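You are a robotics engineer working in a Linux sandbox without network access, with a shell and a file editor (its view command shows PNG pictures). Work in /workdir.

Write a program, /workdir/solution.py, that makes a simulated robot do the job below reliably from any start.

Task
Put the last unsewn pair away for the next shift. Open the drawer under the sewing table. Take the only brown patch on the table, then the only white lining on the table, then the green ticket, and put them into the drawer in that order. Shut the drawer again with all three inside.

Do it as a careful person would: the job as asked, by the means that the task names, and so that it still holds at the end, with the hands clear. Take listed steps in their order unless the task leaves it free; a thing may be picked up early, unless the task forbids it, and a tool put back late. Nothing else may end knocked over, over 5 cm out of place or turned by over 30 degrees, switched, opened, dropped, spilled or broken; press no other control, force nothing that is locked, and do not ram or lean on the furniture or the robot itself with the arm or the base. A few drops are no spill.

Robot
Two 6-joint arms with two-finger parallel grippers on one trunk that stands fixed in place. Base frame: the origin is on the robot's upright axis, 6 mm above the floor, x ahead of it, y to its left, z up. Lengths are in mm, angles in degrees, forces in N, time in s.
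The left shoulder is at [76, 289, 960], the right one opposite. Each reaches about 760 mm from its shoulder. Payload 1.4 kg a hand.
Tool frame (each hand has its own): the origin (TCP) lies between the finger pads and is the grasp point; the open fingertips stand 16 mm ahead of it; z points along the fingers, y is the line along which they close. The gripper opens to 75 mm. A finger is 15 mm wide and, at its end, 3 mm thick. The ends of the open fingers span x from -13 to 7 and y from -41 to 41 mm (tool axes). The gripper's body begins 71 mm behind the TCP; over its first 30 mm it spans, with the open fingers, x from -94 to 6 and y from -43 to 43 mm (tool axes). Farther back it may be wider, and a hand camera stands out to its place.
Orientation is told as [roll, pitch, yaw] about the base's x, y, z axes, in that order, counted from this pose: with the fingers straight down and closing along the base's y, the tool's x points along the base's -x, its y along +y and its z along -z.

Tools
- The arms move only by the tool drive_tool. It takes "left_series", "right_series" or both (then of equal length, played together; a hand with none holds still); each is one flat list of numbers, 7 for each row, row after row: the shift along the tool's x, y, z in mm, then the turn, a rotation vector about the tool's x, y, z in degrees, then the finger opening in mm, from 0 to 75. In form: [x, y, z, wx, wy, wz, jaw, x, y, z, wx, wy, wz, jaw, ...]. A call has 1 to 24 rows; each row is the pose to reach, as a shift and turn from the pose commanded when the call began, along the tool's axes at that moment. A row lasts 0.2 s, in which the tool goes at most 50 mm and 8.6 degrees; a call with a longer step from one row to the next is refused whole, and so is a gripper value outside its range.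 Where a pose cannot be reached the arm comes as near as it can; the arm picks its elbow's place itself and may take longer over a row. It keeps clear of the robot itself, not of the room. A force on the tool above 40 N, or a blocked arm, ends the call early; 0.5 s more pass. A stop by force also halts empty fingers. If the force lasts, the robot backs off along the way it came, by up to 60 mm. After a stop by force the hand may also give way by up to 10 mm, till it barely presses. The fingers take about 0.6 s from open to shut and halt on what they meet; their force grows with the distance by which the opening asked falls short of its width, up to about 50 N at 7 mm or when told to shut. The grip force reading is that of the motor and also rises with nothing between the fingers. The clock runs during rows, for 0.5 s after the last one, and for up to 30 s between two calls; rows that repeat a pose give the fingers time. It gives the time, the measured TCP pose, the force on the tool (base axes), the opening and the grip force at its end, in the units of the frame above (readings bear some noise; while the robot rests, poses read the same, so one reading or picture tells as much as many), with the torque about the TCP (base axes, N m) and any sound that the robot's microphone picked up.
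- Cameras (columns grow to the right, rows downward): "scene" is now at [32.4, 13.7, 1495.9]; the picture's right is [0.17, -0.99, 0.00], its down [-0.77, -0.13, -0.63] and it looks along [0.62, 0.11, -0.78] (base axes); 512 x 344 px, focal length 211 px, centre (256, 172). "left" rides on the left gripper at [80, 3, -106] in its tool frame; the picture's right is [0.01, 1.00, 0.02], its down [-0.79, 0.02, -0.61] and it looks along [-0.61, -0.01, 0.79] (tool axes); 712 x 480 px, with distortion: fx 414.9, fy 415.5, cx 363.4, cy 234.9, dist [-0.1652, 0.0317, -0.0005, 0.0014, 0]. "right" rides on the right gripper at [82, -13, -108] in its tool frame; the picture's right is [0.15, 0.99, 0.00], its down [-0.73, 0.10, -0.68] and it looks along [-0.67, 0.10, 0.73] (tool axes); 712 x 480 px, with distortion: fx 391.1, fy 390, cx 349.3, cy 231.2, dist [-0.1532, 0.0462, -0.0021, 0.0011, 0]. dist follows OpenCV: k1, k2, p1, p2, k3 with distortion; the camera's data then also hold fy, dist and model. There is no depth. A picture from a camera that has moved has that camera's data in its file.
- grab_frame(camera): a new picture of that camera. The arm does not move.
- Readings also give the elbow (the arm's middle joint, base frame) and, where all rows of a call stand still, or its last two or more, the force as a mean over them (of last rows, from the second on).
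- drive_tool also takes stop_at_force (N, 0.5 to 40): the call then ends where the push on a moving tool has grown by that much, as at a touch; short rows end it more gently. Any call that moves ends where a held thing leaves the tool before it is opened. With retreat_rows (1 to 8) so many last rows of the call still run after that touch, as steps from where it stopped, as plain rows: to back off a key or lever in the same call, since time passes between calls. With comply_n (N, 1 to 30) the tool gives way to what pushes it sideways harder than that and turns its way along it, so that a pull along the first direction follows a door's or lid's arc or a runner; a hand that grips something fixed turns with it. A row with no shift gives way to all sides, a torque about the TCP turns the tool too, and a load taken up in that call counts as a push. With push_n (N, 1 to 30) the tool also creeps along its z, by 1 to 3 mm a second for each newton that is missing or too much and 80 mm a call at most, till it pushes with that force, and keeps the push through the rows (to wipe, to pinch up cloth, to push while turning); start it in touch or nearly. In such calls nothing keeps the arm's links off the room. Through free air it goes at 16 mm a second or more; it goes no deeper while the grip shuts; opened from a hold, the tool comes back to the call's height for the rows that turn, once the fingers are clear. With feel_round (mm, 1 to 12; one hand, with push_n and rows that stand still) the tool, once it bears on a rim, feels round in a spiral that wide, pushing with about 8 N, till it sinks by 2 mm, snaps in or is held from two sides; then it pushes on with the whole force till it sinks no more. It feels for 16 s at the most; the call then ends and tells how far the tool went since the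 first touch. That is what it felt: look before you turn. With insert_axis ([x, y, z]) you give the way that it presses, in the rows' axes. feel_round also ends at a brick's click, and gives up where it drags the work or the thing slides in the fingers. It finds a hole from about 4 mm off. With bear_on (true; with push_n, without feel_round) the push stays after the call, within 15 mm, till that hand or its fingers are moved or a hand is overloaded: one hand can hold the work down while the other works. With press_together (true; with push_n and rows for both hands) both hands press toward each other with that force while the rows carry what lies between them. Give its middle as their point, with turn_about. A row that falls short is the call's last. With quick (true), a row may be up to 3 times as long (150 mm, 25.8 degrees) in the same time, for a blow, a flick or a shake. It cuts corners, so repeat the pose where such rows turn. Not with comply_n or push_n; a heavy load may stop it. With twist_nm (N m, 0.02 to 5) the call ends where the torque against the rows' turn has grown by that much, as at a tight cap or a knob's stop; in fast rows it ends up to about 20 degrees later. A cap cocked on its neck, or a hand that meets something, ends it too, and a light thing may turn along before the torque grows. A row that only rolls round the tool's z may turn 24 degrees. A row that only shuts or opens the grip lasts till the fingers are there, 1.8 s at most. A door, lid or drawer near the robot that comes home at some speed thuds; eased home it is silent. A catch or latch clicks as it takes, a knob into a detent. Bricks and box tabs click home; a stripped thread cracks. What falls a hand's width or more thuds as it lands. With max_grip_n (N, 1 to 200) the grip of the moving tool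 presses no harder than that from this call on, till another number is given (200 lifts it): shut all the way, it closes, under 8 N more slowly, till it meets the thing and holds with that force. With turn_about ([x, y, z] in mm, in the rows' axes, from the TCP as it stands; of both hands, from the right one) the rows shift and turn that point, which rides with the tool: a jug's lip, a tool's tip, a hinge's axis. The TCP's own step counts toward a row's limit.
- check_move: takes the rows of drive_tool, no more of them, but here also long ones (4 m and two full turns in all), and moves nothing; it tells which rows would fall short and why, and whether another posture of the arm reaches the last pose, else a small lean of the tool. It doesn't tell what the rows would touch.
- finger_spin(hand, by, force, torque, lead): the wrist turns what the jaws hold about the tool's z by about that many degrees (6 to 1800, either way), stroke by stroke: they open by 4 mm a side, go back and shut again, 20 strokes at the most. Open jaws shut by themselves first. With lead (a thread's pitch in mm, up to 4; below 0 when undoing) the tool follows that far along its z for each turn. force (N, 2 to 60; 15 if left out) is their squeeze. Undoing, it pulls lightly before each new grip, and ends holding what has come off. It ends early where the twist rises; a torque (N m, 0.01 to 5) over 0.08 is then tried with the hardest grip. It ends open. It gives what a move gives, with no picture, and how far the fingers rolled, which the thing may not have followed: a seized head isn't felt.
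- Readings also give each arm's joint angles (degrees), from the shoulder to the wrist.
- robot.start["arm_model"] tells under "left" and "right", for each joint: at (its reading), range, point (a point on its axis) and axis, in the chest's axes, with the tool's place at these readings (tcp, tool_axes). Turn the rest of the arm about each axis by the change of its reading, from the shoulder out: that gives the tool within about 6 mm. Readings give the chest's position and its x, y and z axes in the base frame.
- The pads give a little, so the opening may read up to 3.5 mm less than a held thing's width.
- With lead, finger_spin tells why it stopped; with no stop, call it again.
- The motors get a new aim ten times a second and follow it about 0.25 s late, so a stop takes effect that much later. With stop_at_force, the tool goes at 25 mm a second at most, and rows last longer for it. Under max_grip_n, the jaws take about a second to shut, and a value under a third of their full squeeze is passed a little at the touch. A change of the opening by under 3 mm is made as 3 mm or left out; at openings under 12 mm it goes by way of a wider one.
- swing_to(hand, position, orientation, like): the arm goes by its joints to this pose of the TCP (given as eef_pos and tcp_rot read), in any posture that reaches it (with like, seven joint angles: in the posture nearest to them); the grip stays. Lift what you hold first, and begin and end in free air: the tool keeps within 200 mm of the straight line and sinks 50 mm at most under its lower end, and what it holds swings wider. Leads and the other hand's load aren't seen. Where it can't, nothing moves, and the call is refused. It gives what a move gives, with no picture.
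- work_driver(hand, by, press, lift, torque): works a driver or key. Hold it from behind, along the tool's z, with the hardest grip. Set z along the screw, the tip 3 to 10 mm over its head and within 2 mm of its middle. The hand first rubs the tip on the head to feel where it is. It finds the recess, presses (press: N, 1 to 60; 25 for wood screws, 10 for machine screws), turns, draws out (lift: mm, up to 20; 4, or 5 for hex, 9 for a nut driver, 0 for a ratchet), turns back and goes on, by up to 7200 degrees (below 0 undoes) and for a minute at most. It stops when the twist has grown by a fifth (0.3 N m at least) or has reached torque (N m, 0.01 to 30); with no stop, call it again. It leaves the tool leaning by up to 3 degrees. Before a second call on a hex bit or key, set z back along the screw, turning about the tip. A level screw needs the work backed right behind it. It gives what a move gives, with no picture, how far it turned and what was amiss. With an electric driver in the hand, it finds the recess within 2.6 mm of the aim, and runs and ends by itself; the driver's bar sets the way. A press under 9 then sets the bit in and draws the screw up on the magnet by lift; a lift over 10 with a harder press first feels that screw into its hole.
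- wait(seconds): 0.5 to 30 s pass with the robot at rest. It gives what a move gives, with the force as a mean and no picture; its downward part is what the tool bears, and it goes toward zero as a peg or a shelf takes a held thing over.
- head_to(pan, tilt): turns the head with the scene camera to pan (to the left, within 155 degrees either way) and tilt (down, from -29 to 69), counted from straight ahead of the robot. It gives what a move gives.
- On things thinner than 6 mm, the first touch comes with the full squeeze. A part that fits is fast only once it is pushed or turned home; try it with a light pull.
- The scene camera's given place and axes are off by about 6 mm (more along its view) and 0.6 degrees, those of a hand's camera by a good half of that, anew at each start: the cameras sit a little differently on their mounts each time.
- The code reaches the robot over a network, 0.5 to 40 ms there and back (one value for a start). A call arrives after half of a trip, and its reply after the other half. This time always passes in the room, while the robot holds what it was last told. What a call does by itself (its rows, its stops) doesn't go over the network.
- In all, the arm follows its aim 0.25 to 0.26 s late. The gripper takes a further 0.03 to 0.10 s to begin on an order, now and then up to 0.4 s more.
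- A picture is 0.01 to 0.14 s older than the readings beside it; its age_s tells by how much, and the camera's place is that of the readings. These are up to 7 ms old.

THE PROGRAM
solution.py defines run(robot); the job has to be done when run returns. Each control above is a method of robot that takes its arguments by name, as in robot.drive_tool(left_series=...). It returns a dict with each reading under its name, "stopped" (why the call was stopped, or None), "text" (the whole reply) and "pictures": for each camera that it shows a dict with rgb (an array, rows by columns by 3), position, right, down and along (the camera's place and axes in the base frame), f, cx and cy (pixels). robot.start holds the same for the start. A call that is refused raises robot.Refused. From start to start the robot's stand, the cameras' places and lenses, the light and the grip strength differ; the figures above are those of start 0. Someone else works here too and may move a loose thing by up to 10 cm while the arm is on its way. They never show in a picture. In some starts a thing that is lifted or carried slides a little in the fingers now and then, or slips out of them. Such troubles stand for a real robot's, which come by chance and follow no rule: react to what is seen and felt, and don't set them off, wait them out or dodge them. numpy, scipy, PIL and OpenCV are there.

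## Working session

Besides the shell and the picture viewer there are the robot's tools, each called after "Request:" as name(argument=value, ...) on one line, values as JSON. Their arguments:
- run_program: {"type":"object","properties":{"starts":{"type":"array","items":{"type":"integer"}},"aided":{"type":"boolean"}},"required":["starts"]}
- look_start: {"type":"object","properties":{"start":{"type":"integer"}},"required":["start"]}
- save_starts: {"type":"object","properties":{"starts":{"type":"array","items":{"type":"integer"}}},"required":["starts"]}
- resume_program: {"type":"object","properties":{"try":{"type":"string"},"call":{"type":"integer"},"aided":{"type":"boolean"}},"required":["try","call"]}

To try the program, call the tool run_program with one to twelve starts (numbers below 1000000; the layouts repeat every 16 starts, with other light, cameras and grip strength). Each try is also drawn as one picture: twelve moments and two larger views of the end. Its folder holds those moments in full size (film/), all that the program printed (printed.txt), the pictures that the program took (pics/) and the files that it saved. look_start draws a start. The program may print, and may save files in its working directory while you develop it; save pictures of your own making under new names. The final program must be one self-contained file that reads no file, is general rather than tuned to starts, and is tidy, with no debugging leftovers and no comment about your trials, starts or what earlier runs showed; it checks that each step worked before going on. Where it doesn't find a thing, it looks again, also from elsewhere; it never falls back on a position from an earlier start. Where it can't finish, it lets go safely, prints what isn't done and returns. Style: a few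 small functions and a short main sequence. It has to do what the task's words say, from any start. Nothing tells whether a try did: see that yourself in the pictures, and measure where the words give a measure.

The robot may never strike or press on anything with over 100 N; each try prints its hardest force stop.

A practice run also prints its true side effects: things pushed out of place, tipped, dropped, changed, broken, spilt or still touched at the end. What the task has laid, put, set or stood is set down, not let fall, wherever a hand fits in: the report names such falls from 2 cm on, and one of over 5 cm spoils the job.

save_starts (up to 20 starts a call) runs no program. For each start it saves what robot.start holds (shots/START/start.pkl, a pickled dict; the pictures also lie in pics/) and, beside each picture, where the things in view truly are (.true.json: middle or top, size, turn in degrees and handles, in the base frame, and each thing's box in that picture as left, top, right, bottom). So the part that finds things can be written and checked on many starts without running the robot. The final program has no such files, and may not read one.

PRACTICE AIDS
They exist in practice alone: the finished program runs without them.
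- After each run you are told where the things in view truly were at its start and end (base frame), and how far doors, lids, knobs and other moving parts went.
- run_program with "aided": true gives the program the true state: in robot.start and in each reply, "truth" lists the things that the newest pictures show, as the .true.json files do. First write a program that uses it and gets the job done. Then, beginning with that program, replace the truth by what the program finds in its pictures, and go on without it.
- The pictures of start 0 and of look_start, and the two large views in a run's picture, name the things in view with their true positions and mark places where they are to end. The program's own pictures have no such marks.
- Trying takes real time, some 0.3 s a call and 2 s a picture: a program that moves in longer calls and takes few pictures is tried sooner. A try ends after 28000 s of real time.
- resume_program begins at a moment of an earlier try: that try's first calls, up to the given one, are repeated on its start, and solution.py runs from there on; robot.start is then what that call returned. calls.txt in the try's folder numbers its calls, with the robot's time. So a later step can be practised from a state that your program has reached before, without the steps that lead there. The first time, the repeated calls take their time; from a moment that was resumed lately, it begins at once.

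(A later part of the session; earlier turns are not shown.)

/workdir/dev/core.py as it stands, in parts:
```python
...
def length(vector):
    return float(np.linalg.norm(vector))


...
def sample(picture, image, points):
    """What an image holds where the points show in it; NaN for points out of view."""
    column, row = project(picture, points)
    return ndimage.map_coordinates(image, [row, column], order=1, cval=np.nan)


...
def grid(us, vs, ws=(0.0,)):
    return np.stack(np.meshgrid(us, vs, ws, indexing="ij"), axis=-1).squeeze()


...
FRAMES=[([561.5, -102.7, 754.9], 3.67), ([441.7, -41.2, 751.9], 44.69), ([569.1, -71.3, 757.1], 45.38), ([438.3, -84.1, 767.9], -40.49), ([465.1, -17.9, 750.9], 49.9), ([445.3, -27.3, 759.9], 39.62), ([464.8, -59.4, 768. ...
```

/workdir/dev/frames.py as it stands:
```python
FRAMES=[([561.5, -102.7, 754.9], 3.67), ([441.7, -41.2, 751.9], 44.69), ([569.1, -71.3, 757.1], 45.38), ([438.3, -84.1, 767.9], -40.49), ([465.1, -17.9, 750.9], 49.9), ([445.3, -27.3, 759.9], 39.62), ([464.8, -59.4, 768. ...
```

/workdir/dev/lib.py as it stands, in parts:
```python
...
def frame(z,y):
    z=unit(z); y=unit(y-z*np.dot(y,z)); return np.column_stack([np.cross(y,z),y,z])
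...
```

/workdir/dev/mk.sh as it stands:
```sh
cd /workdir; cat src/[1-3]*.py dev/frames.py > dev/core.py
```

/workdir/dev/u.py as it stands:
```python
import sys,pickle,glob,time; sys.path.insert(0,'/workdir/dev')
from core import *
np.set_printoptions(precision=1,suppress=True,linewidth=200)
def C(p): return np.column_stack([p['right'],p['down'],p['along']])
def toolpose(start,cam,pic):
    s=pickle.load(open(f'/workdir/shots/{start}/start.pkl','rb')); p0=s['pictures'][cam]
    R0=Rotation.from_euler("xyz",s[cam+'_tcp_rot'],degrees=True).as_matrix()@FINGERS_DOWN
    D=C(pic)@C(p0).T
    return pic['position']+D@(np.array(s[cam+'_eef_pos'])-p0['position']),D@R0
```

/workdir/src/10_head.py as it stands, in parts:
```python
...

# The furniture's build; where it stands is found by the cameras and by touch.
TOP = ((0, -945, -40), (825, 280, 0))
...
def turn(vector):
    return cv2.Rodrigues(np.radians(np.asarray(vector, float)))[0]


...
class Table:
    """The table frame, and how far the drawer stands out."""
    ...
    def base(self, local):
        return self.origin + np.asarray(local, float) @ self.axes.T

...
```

View /workdir/dev/o.png

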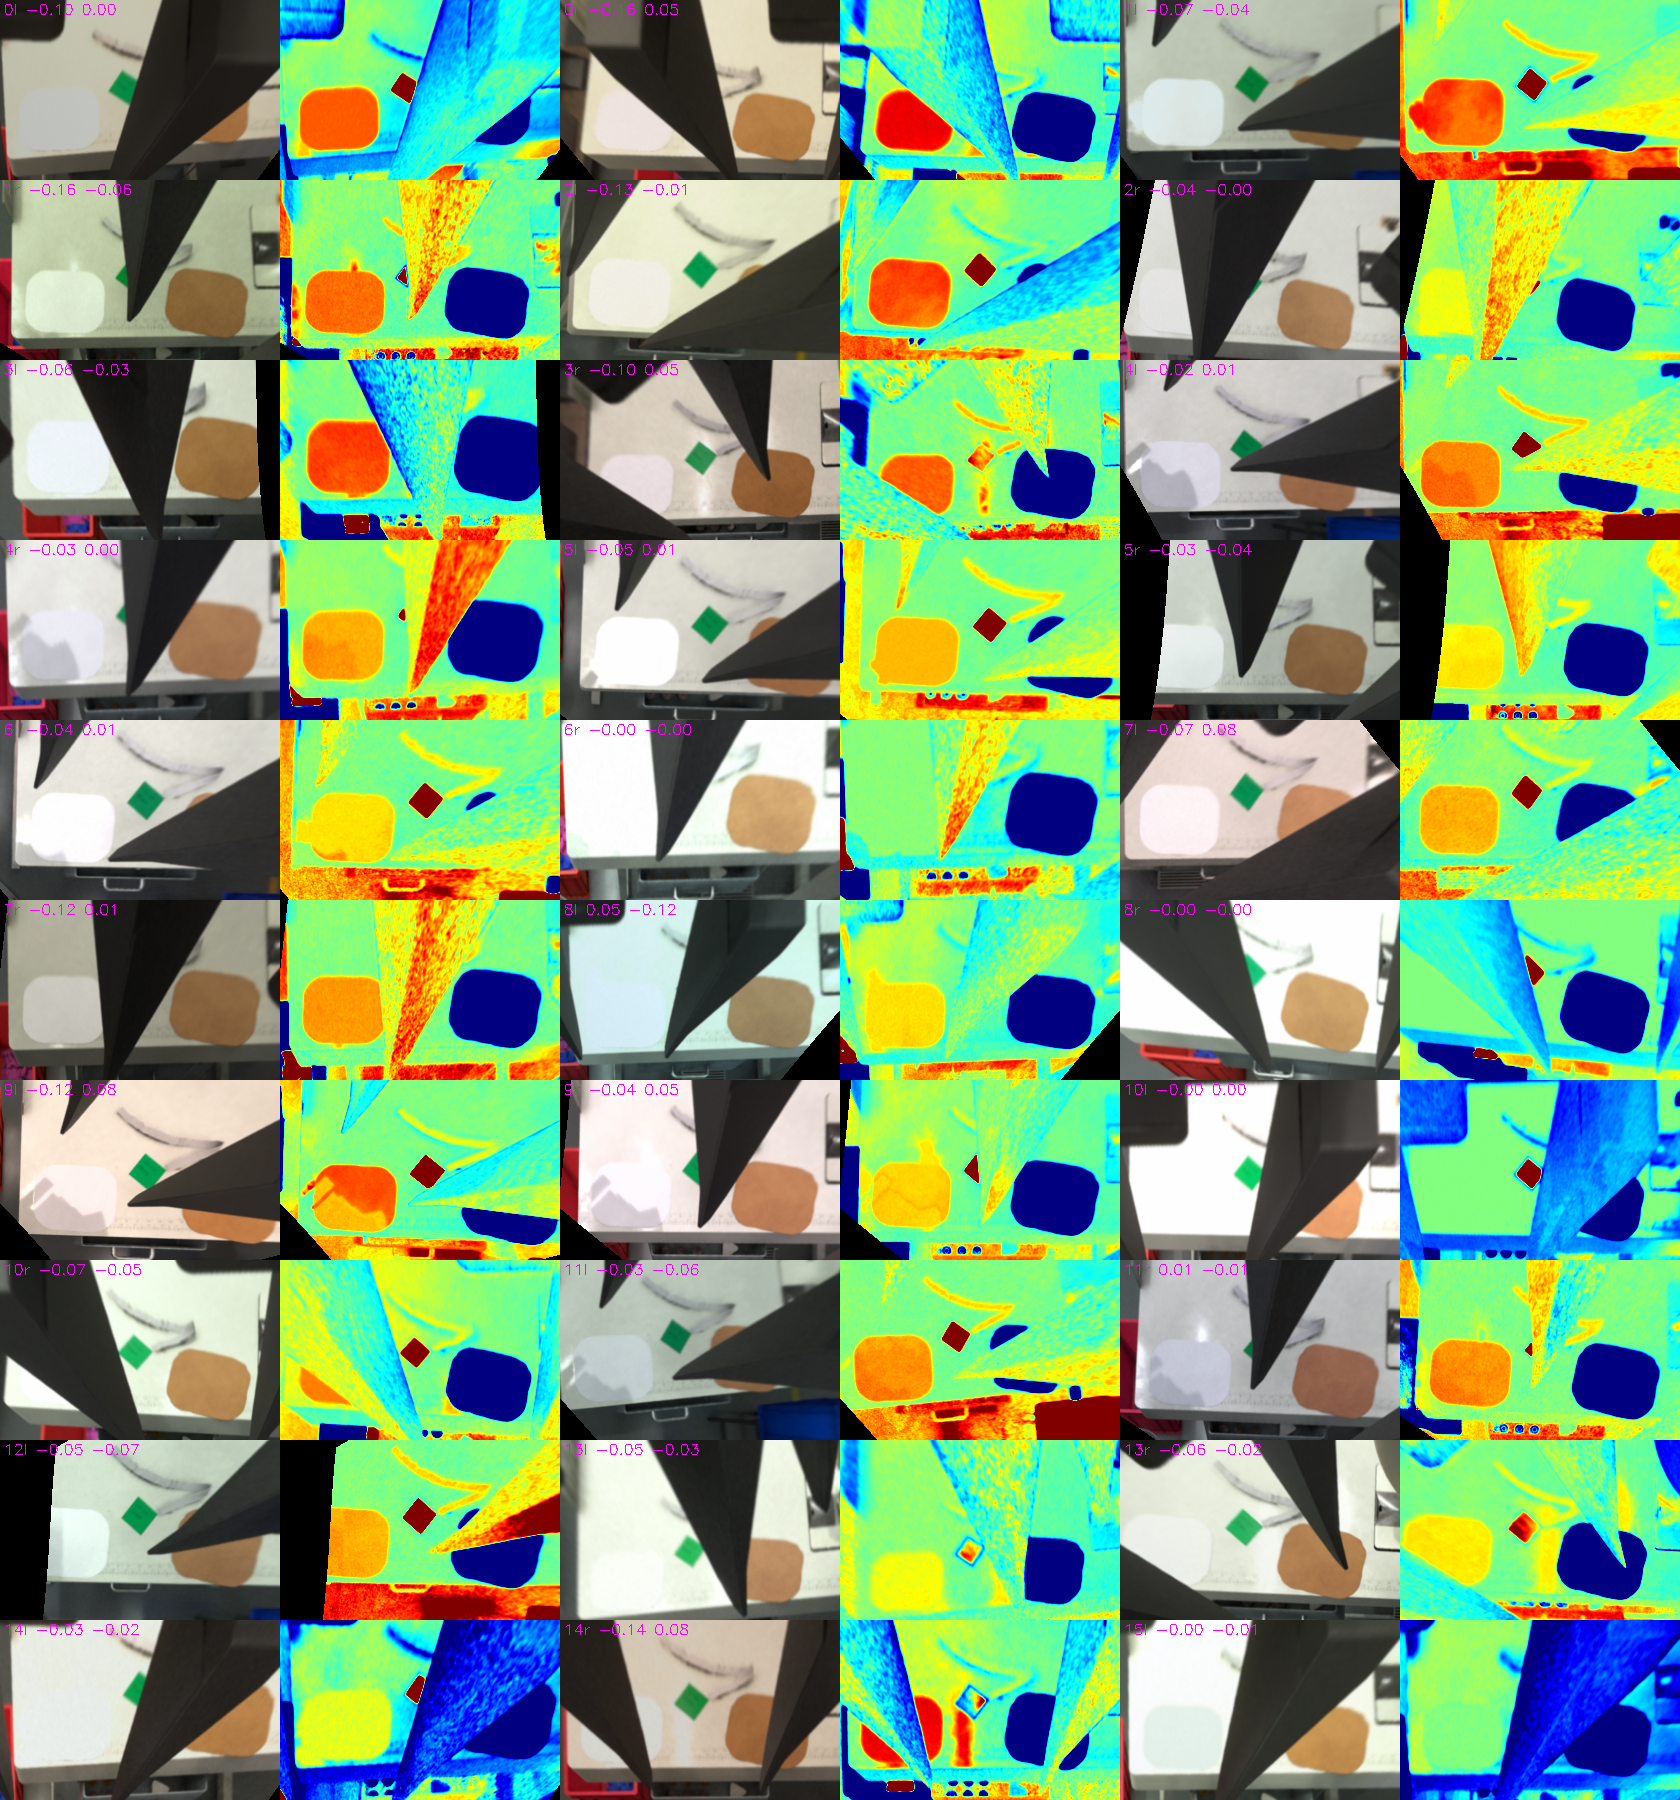

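```bash
cd /workdir && cat > src/35_pieces.py <<'E'
class Plan:
    """A picture laid flat on a level plane of the table frame. Colours are logarithms, counted
    from the top's own. A piece's outline is an array of places (u, v)."""

    CELL = 2.0

    def __init__(self, picture, table, level=0.0):
        places = grid(np.arange(-190, 380, self.CELL), np.arange(-360, 340, self.CELL), [level])
        image = np.log(cv2.GaussianBlur(picture["rgb"].astype(np.float32), (0, 0), 0.7) + 8)
        colours = np.stack([sample(picture, image[..., k], table.base(places)) for k in range(3)], axis=-1)
        light = colours.mean(axis=-1)
        colours -= np.median(colours[light >= np.nanpercentile(light, 75)], axis=0)
        red, green, blue = np.moveaxis(colours, -1, 0)
        self.places, self.light, self.tint = places[..., :2], colours.mean(axis=-1), blue - (red + green) / 2
        self.masks = {
            PATCH: (red - blue > 0.22) & (green - blue > 0.04) & (red - green > 0.08) & (red > -1.5),
            LINING: (np.ptp(colours, axis=-1) < 0.2) & (self.light > -0.7),
            TICKET: (green - red > 0.25) & (green - blue > 0.08) & (green > -1.6)}

    def outline(self, piece, near=None):
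        """Where a piece lies on the top, or None."""
        if piece == LINING:
            return self.lining(near)
        labels, count = ndimage.label(ndimage.binary_opening(self.masks[piece], iterations=2))
        areas = np.bincount(labels[self.places[..., 0] > 0], minlength=count + 2)[1:] * self.CELL ** 2
        if areas.max() < 0.25 * np.prod(SIZES[piece]):
            return None
        return cv2.convexHull(self.places[labels == 1 + areas.argmax()].astype(np.float32))[:, 0].astype(float)

    def lining(self, near):
        """The lining is almost as pale as the top, so it is found by the faint steps round its shape.
        With `near`, it is known to lie there and any part of its rim will do."""
        def steps(field, faint):
            slopes = np.nan_to_num(np.gradient(cv2.GaussianBlur(field, (0, 0), 1.0)))
            slopes /= np.sqrt(cv2.GaussianBlur((slopes ** 2).sum(axis=0), (0, 0), 3.0) + faint ** 2)
            return -np.gradient(slopes[0], axis=0) - np.gradient(slopes[1], axis=1)

        layers = np.dstack([steps(self.tint, 0.004), steps(self.light, 0.006), self.masks[LINING]])
        allowed = self.places[..., 0] > 0 if near is None else np.linalg.norm(self.places - near, axis=-1) < 55

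        def match(shape):
            rim = rounded_oblong(*shape)
            stamp = cv2.fillConvexPoly(np.zeros((121, 121), np.float32),
                                       np.int32(rim[:, ::-1] / self.CELL + 60.5), 1.0)
            tint, light, pale = np.moveaxis(cv2.filter2D(layers, -1, stamp), -1, 0)
            score = (np.maximum(tint, 0) + np.abs(light)) * allowed * (pale > 0.55 * stamp.sum())
            best = np.unravel_index(score.argmax(), score.shape)
            return score[best] * self.CELL / cv2.arcLength(np.float32(rim), True), shape, rim + self.places[best]

        def best_of(shapes):
            return max(map(match, shapes), key=lambda fit: fit[0])

        size = np.array(SIZES[LINING])
        fit = best_of(np.r_[size * scale, angle] for scale in (0.93, 1, 1.07) for angle in range(0, 180, 15))
        for change in np.vstack([np.diag([6, 6, 4]), np.diag([3, 3, 2])]):
            fit = best_of(fit[1] + change * k for k in range(-2, 3))
        Plan.score = fit[:2]
        return fit[2] if fit[0] > (0.8 if near is None else 0.1) else None

    def in_drawer(self, piece):
        inside = (self.places[..., 0] < 10) & (np.abs(self.places[..., 1]) < 125)
        mask = ndimage.binary_opening(self.masks[piece] & inside, iterations=4)
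        return mask.sum() * self.CELL ** 2 > 0.25 * np.prod(SIZES[piece])

    def crossing(self, piece):
        """The middle (v) of where a coloured piece crosses the top's front edge, or None."""
        cells = self.places[self.masks[piece] & (np.abs(self.places[..., 0] + 4) < 5)]
        return np.median(cells[:, 1]) if len(cells) > 12 else None


def rounded_oblong(depth, width, angle):
    round_about = np.linspace(0, 2 * np.pi, 64, endpoint=False)
    circle = np.c_[np.cos(round_about), np.sin(round_about)]
    rim = circle / np.sum(circle ** 4, axis=1, keepdims=True) ** 0.25 * (depth / 2, width / 2)
    return rim @ turn([0, 0, angle])[:2, :2].T


def middle(outline):
    return (outline.min(axis=0) + outline.max(axis=0)) / 2


E
python - <<'E'
s=open('src/10_head.py').read()
s=s.replace("# The furniture's build","""PATCH, LINING, TICKET = "brown patch", "white lining", "green ticket"
SIZES = {PATCH: (135, 165), LINING: (127, 157), TICKET: (52, 52)}  # roughly

# The furniture's build""")
open('src/10_head.py','w').write(s)
E
sh dev/mk.sh
cat > dev/t3.py <<'E'
from u import *
for i in list(range(16))+[16,17,19,23,28,29,32,39,44,45,1007,1015]:
    s=pickle.load(open(f'shots/{i}/start.pkl','rb')); T=Table(*FRAMES[i%16]); out=''
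    for cam in ('scene','left','right'):
        t=time.time(); p=Plan(s['pictures'][cam],T); o=p.outline(LINING)
        out+=f" | {cam[0]} {Plan.score[0]:.2f} {Plan.score[1].astype(int)} {middle(o).astype(int) if o is not None else None}"
        for k in(PATCH,TICKET):
            o=p.outline(k); out+=' '+(str(middle(o).astype(int)) if o is not None else '-')
    print(i,out,round(time.time()-t,1))
E
python dev/t3.py
```

```text
0  | s 1.40 [112 155 135] [240 322] [  70 -113] [131  36] | l 2.20 [121 157   2] [ 64 182] - [125  54] | r 1.66 [112 146 167] [ 52 154] [  47 -127] - 1.4
1  | s 2.34 [127 157  -4] [ 74 170] [  76 -120] [126  32] | l 2.48 [133 157  -2] [ 76 174] - [132  37] | r 2.64 [121 154  -2] [ 58 170] [  55 -112] - 0.9
2  | s 1.69 [127 157   0] [ 76 174] [  67 -115] [128  38] | l 2.47 [133 157  -6] [ 74 162] - [121  20] | r 1.58 [103 134  86] [ 54 210] [ 31 -91] - 1.2
3  | s 1.58 [127 142  88] [ 62 166] [  55 -105] - | l 1.75 [145 157  90] [100 172] [ 104 -134] - | r 1.83 [109 140   0] [ 56 146] [  54 -125] [105  19] 1.0
4  | s 2.14 [127 157  -4] [ 76 166] [  70 -123] [129  29] | l 2.21 [130 157  -2] [ 72 180] [ 36 -95] [132  47] | r 1.95 [136 160   2] [ 92 174] [  99 -130] - 1.3
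5  | s 1.93 [133 157  -4] [ 82 170] [ 88 -99] [138  31] | l 2.34 [132 161  -4] [ 78 148] - [131   1] | r 1.62 [124 142  -2] [ 68 166] [  61 -110] - 1.3
6  | s 0.94 [118 146 146] [121  87] [  75 -127] [125  25] | l 2.21 [135 161  -4] [ 86 156] - [139   9] | r 1.13 [130 151  90] [ 258 -166] [ 112 -122] - 0.9
7  | s 1.31 [115 140  90] [ 68 154] [  65 -111] [124  37] | l 2.67 [133 154  -2] [102 182] [117 -89] [157  47] | r 2.39 [133 154   0] [ 82 176] [  84 -129] - 0.9
8  | s 1.20 [135 161   2] [ 80 168] [  82 -103] [144  31] | l 1.71 [145 160   0] [378  92] [  77 -121] - | r 1.20 [127 163  -6] [106 246] [  77 -109] [159  31] 0.8
9  | s 1.84 [139 157  -2] [ 66 168] [  68 -121] [123  30] | l 2.17 [127 163  -4] [ 64 150] [   8 -157] [118   6] | r 1.73 [127 151  -2] [ 72 158] [  65 -128] [123  38] 0.8
10  | s 1.16 [121 157   0] [62 42] [  81 -113] [136  36] | l 1.51 [132 167   0] [230  82] [  42 -123] [114  44] | r 1.29 [120 167  94] [ 194 -152] [  51 -117] [116  31] 0.8
11  | s 1.85 [139 157  -4] [ 74 176] [ 83 -91] [131  37] | l 2.27 [127 154   4] [ 86 194] - [148  69] | r 1.99 [127 157  -4] [ 76 160] [  58 -130] - 1.1
12  | s 1.58 [124 143  90] [ 72 146] [  22 -130] [128  22] | l 1.64 [135 149  -4] [ 96 160] [  58 -133] [149  21] | r 0.99 [115 158 171] [ 196 -180] [  76 -140] [133  -5] 0.8
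13  | s 1.09 [142 166  90] [ 378 -312] - [141  44] | l 1.62 [127 145   6] [ 11 164] [  40 -129] [78 41] | r 1.71 [132 173  -4] [ 82 208] [  59 -102] [126  53] 0.8
14  | s 1.70 [130 160  90] [264 338] - [146  33] | l 1.74 [112 149  90] [ 366 -360] [  99 -159] [163  30] | r 1.43 [120 161   0] [66 48] [ 83 -79] [137  38] 0.8
15  | s 1.46 [121 154   0] [  38 -360] - [131  27] | l 1.77 [130 169   0] [  28 -274] [  61 -113] - | r 1.54 [112 146  90] [378 -96] [ 93 -79] [139  44] 0.8
16  | s 1.22 [130 143  78] [ 88 162] [  83 -115] [145  38] | l 1.93 [118 155   4] [ 60 182] - [122  55] | r 1.35 [123 152  -4] [ 48 172] [  39 -134] [98 10] 0.8
17  | s 1.90 [127 157   0] [ 84 182] [ 101 -105] [133  43] | l 2.65 [133 160   0] [ 82 164] [  32 -130] [139  24] | r 1.20 [121 157  98] [284 192] [  54 -115] [108  32] 0.8
19  | s 1.61 [130 139  84] [ 72 152] [  60 -127] [127  29] | l 1.10 [121 152 116] [312 260] [ 100 -137] - | r 1.02 [121 151   0] [  30 -278] [  58 -125] [109  20] 0.8
23  | s 1.58 [115 149  -2] [  50 -270] [  79 -118] [140  35] | l 1.29 [121 157  90] [ 96 236] - [145  60] | r 1.70 [118 134  92] [ 60 188] [  63 -106] - 0.9
28  | s 1.85 [130 139  -2] [ 84 160] [  79 -122] [138  31] | l 1.80 [127 148  -4] [ 94 168] [  83 -109] [143  35] | r 0.00 [100 128 -12] None - - 0.8
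29  | s 1.44 [118 157   4] [ 308 -142] [  69 -122] [122  36] | l 2.24 [127 143   4] [ 18 166] [  45 -103] - | r 1.25 [144 167  90] [ 176 -244] [  65 -107] [135  50] 0.9
32  | s 0.99 [124 137 100] [ 86 156] [  65 -112] [125  34] | l 1.08 [135 170  45] [  10 -248] - [106  55] | r 1.52 [106 146  90] [378   0] [  37 -133] [97 -8] 0.8
39  | s 1.32 [115 146  -4] [  38 -266] [  68 -116] [134  36] | l 1.76 [144 173 128] [ 226 -190] [107 -99] [158  46] | r 2.32 [124 157   0] [ 68 170] [  67 -124] - 0.8
44  | s 1.67 [129 170  -4] [ 76 178] [  66 -116] [126  35] | l 2.02 [121 146   0] [ 96 190] - [144  61] | r 0.89 [115 149  83] [ 198 -202] [  71 -132] [131  -1] 0.9
45  | s 1.52 [106 128  13] [ 372 -344] [  62 -112] [115  47] | l 2.21 [118 143  -4] [ 32 168] [  58 -109] - | r 1.35 [118 140  49] [238 316] [  63 -102] [132  57] 0.8
1007  | s 1.49 [115 128  92] [  36 -360] [ 76 -69] [126  33] | l 1.21 [118 134  92] [ 354 -296] [  56 -119] - | r 1.69 [124 160  90] [344 338] [  81 -110] [127  40] 0.8
1015  | s 1.44 [118 149  -4] [  34 -278] [  66 -128] [128  25] | l 2.49 [127 146  -4] [ 82 192] - [133  66] | r 1.44 [121 146  60] [ 204 -148] [  64 -114] - 0.8
```

```bash
cd /workdir && python - <<'E'
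s=open('src/35_pieces.py').read()
s=s.replace("""            slopes /= np.sqrt(cv2.GaussianBlur((slopes ** 2).sum(axis=0), (0, 0), 3.0) + faint ** 2)
""","""            slopes *= counted / np.sqrt(cv2.GaussianBlur((slopes ** 2).sum(axis=0), (0, 0), 3.0) + faint ** 2)
""")
s=s.replace("""        layers = np.dstack""","""        counted, allowed = ndimage.binary_erosion(self.masks[LINING], iterations=4), self.places[..., 0] > 0
        if near is not None:
            counted, allowed = counted | (self.places[..., 0] < 4), np.linalg.norm(self.places - near, axis=-1) < 55
        layers = np.dstack""")
s=s.replace("""        allowed = self.places[..., 0] > 0 if near is None else np.linalg.norm(self.places - near, axis=-1) < 55
""","")
s=s.replace("cv2.filter2D(layers, -1, stamp)","cv2.filter2D(layers, -1, stamp, borderType=0)")
open('src/35_pieces.py','w').write(s)
E
sh dev/mk.sh
cat > dev/t3.py <<'E'
from u import *
for i in list(range(16))+[16,17,19,23,28,29,32,39,44,45,1007,1015]:
    s=pickle.load(open(f'shots/{i}/start.pkl','rb')); T=Table(*FRAMES[i%16]); out=''
    for cam in ('scene','left','right'):
        t=time.time(); p=Plan(s['pictures'][cam],T); o=p.outline(LINING)
        out+=f" | {cam[0]} {Plan.score[0]:.2f} "+('none' if o is None else 'ok  ' if length(middle(o)-(76,170))<50 else 'BAD '+str(middle(o)))
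    print('%4d'%i,out)
E
python dev/t3.py
```

```text
   0  | s 0.55 none | l 2.20 ok   | r 1.42 ok  
   1  | s 2.30 ok   | l 2.42 ok   | r 2.64 ok  
   2  | s 1.45 ok   | l 2.47 ok   | r 0.95 ok  
   3  | s 1.00 ok   | l 1.87 ok   | r 1.65 ok  
   4  | s 2.14 ok   | l 2.16 ok   | r 1.95 ok  
   5  | s 1.94 ok   | l 2.34 ok   | r 1.62 ok  
   6  | s 0.50 none | l 2.17 ok   | r 0.50 none
   7  | s 1.25 ok   | l 2.67 ok   | r 2.00 ok  
   8  | s 0.82 ok   | l 1.36 ok   | r 0.75 none
   9  | s 1.64 ok   | l 2.15 ok   | r 1.73 ok  
  10  | s 0.63 none | l 0.81 ok   | r 0.68 none
  11  | s 1.75 ok   | l 2.27 ok   | r 1.99 ok  
  12  | s 1.06 ok   | l 1.66 ok   | r 0.36 none
  13  | s 0.61 none | l 1.26 BAD [ 18. 166.] | r 1.47 ok  
  14  | s 0.58 none | l 1.13 ok   | r 0.92 BAD [258.  10.]
  15  | s 1.15 ok   | l 0.82 ok   | r 0.93 BAD [  78. -258.]
  16  | s 0.73 none | l 1.93 ok   | r 0.92 BAD [218. -50.]
  17  | s 1.72 ok   | l 2.65 ok   | r 0.66 none
  19  | s 1.32 ok   | l 0.82 ok   | r 0.59 none
  23  | s 1.12 ok   | l 0.86 BAD [ 88. 242.] | r 1.19 ok  
  28  | s 1.57 ok   | l 1.67 ok   | r 0.00 none
  29  | s 1.23 ok   | l 2.14 BAD [ 24. 168.] | r 0.55 none
  32  | s 0.68 none | l 1.06 ok   | r 0.88 ok  
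  39  | s 1.23 ok   | l 1.14 ok   | r 2.32 ok  
  44  | s 1.52 ok   | l 1.85 ok   | r 0.57 none
  45  | s 0.84 BAD [ 288. -144.] | l 2.35 ok   | r 1.15 ok  
1007  | s 0.91 ok   | l 0.83 ok   | r 0.80 BAD [268.   4.]
1015  | s 0.59 none | l 2.48 ok   | r 0.61 none
```

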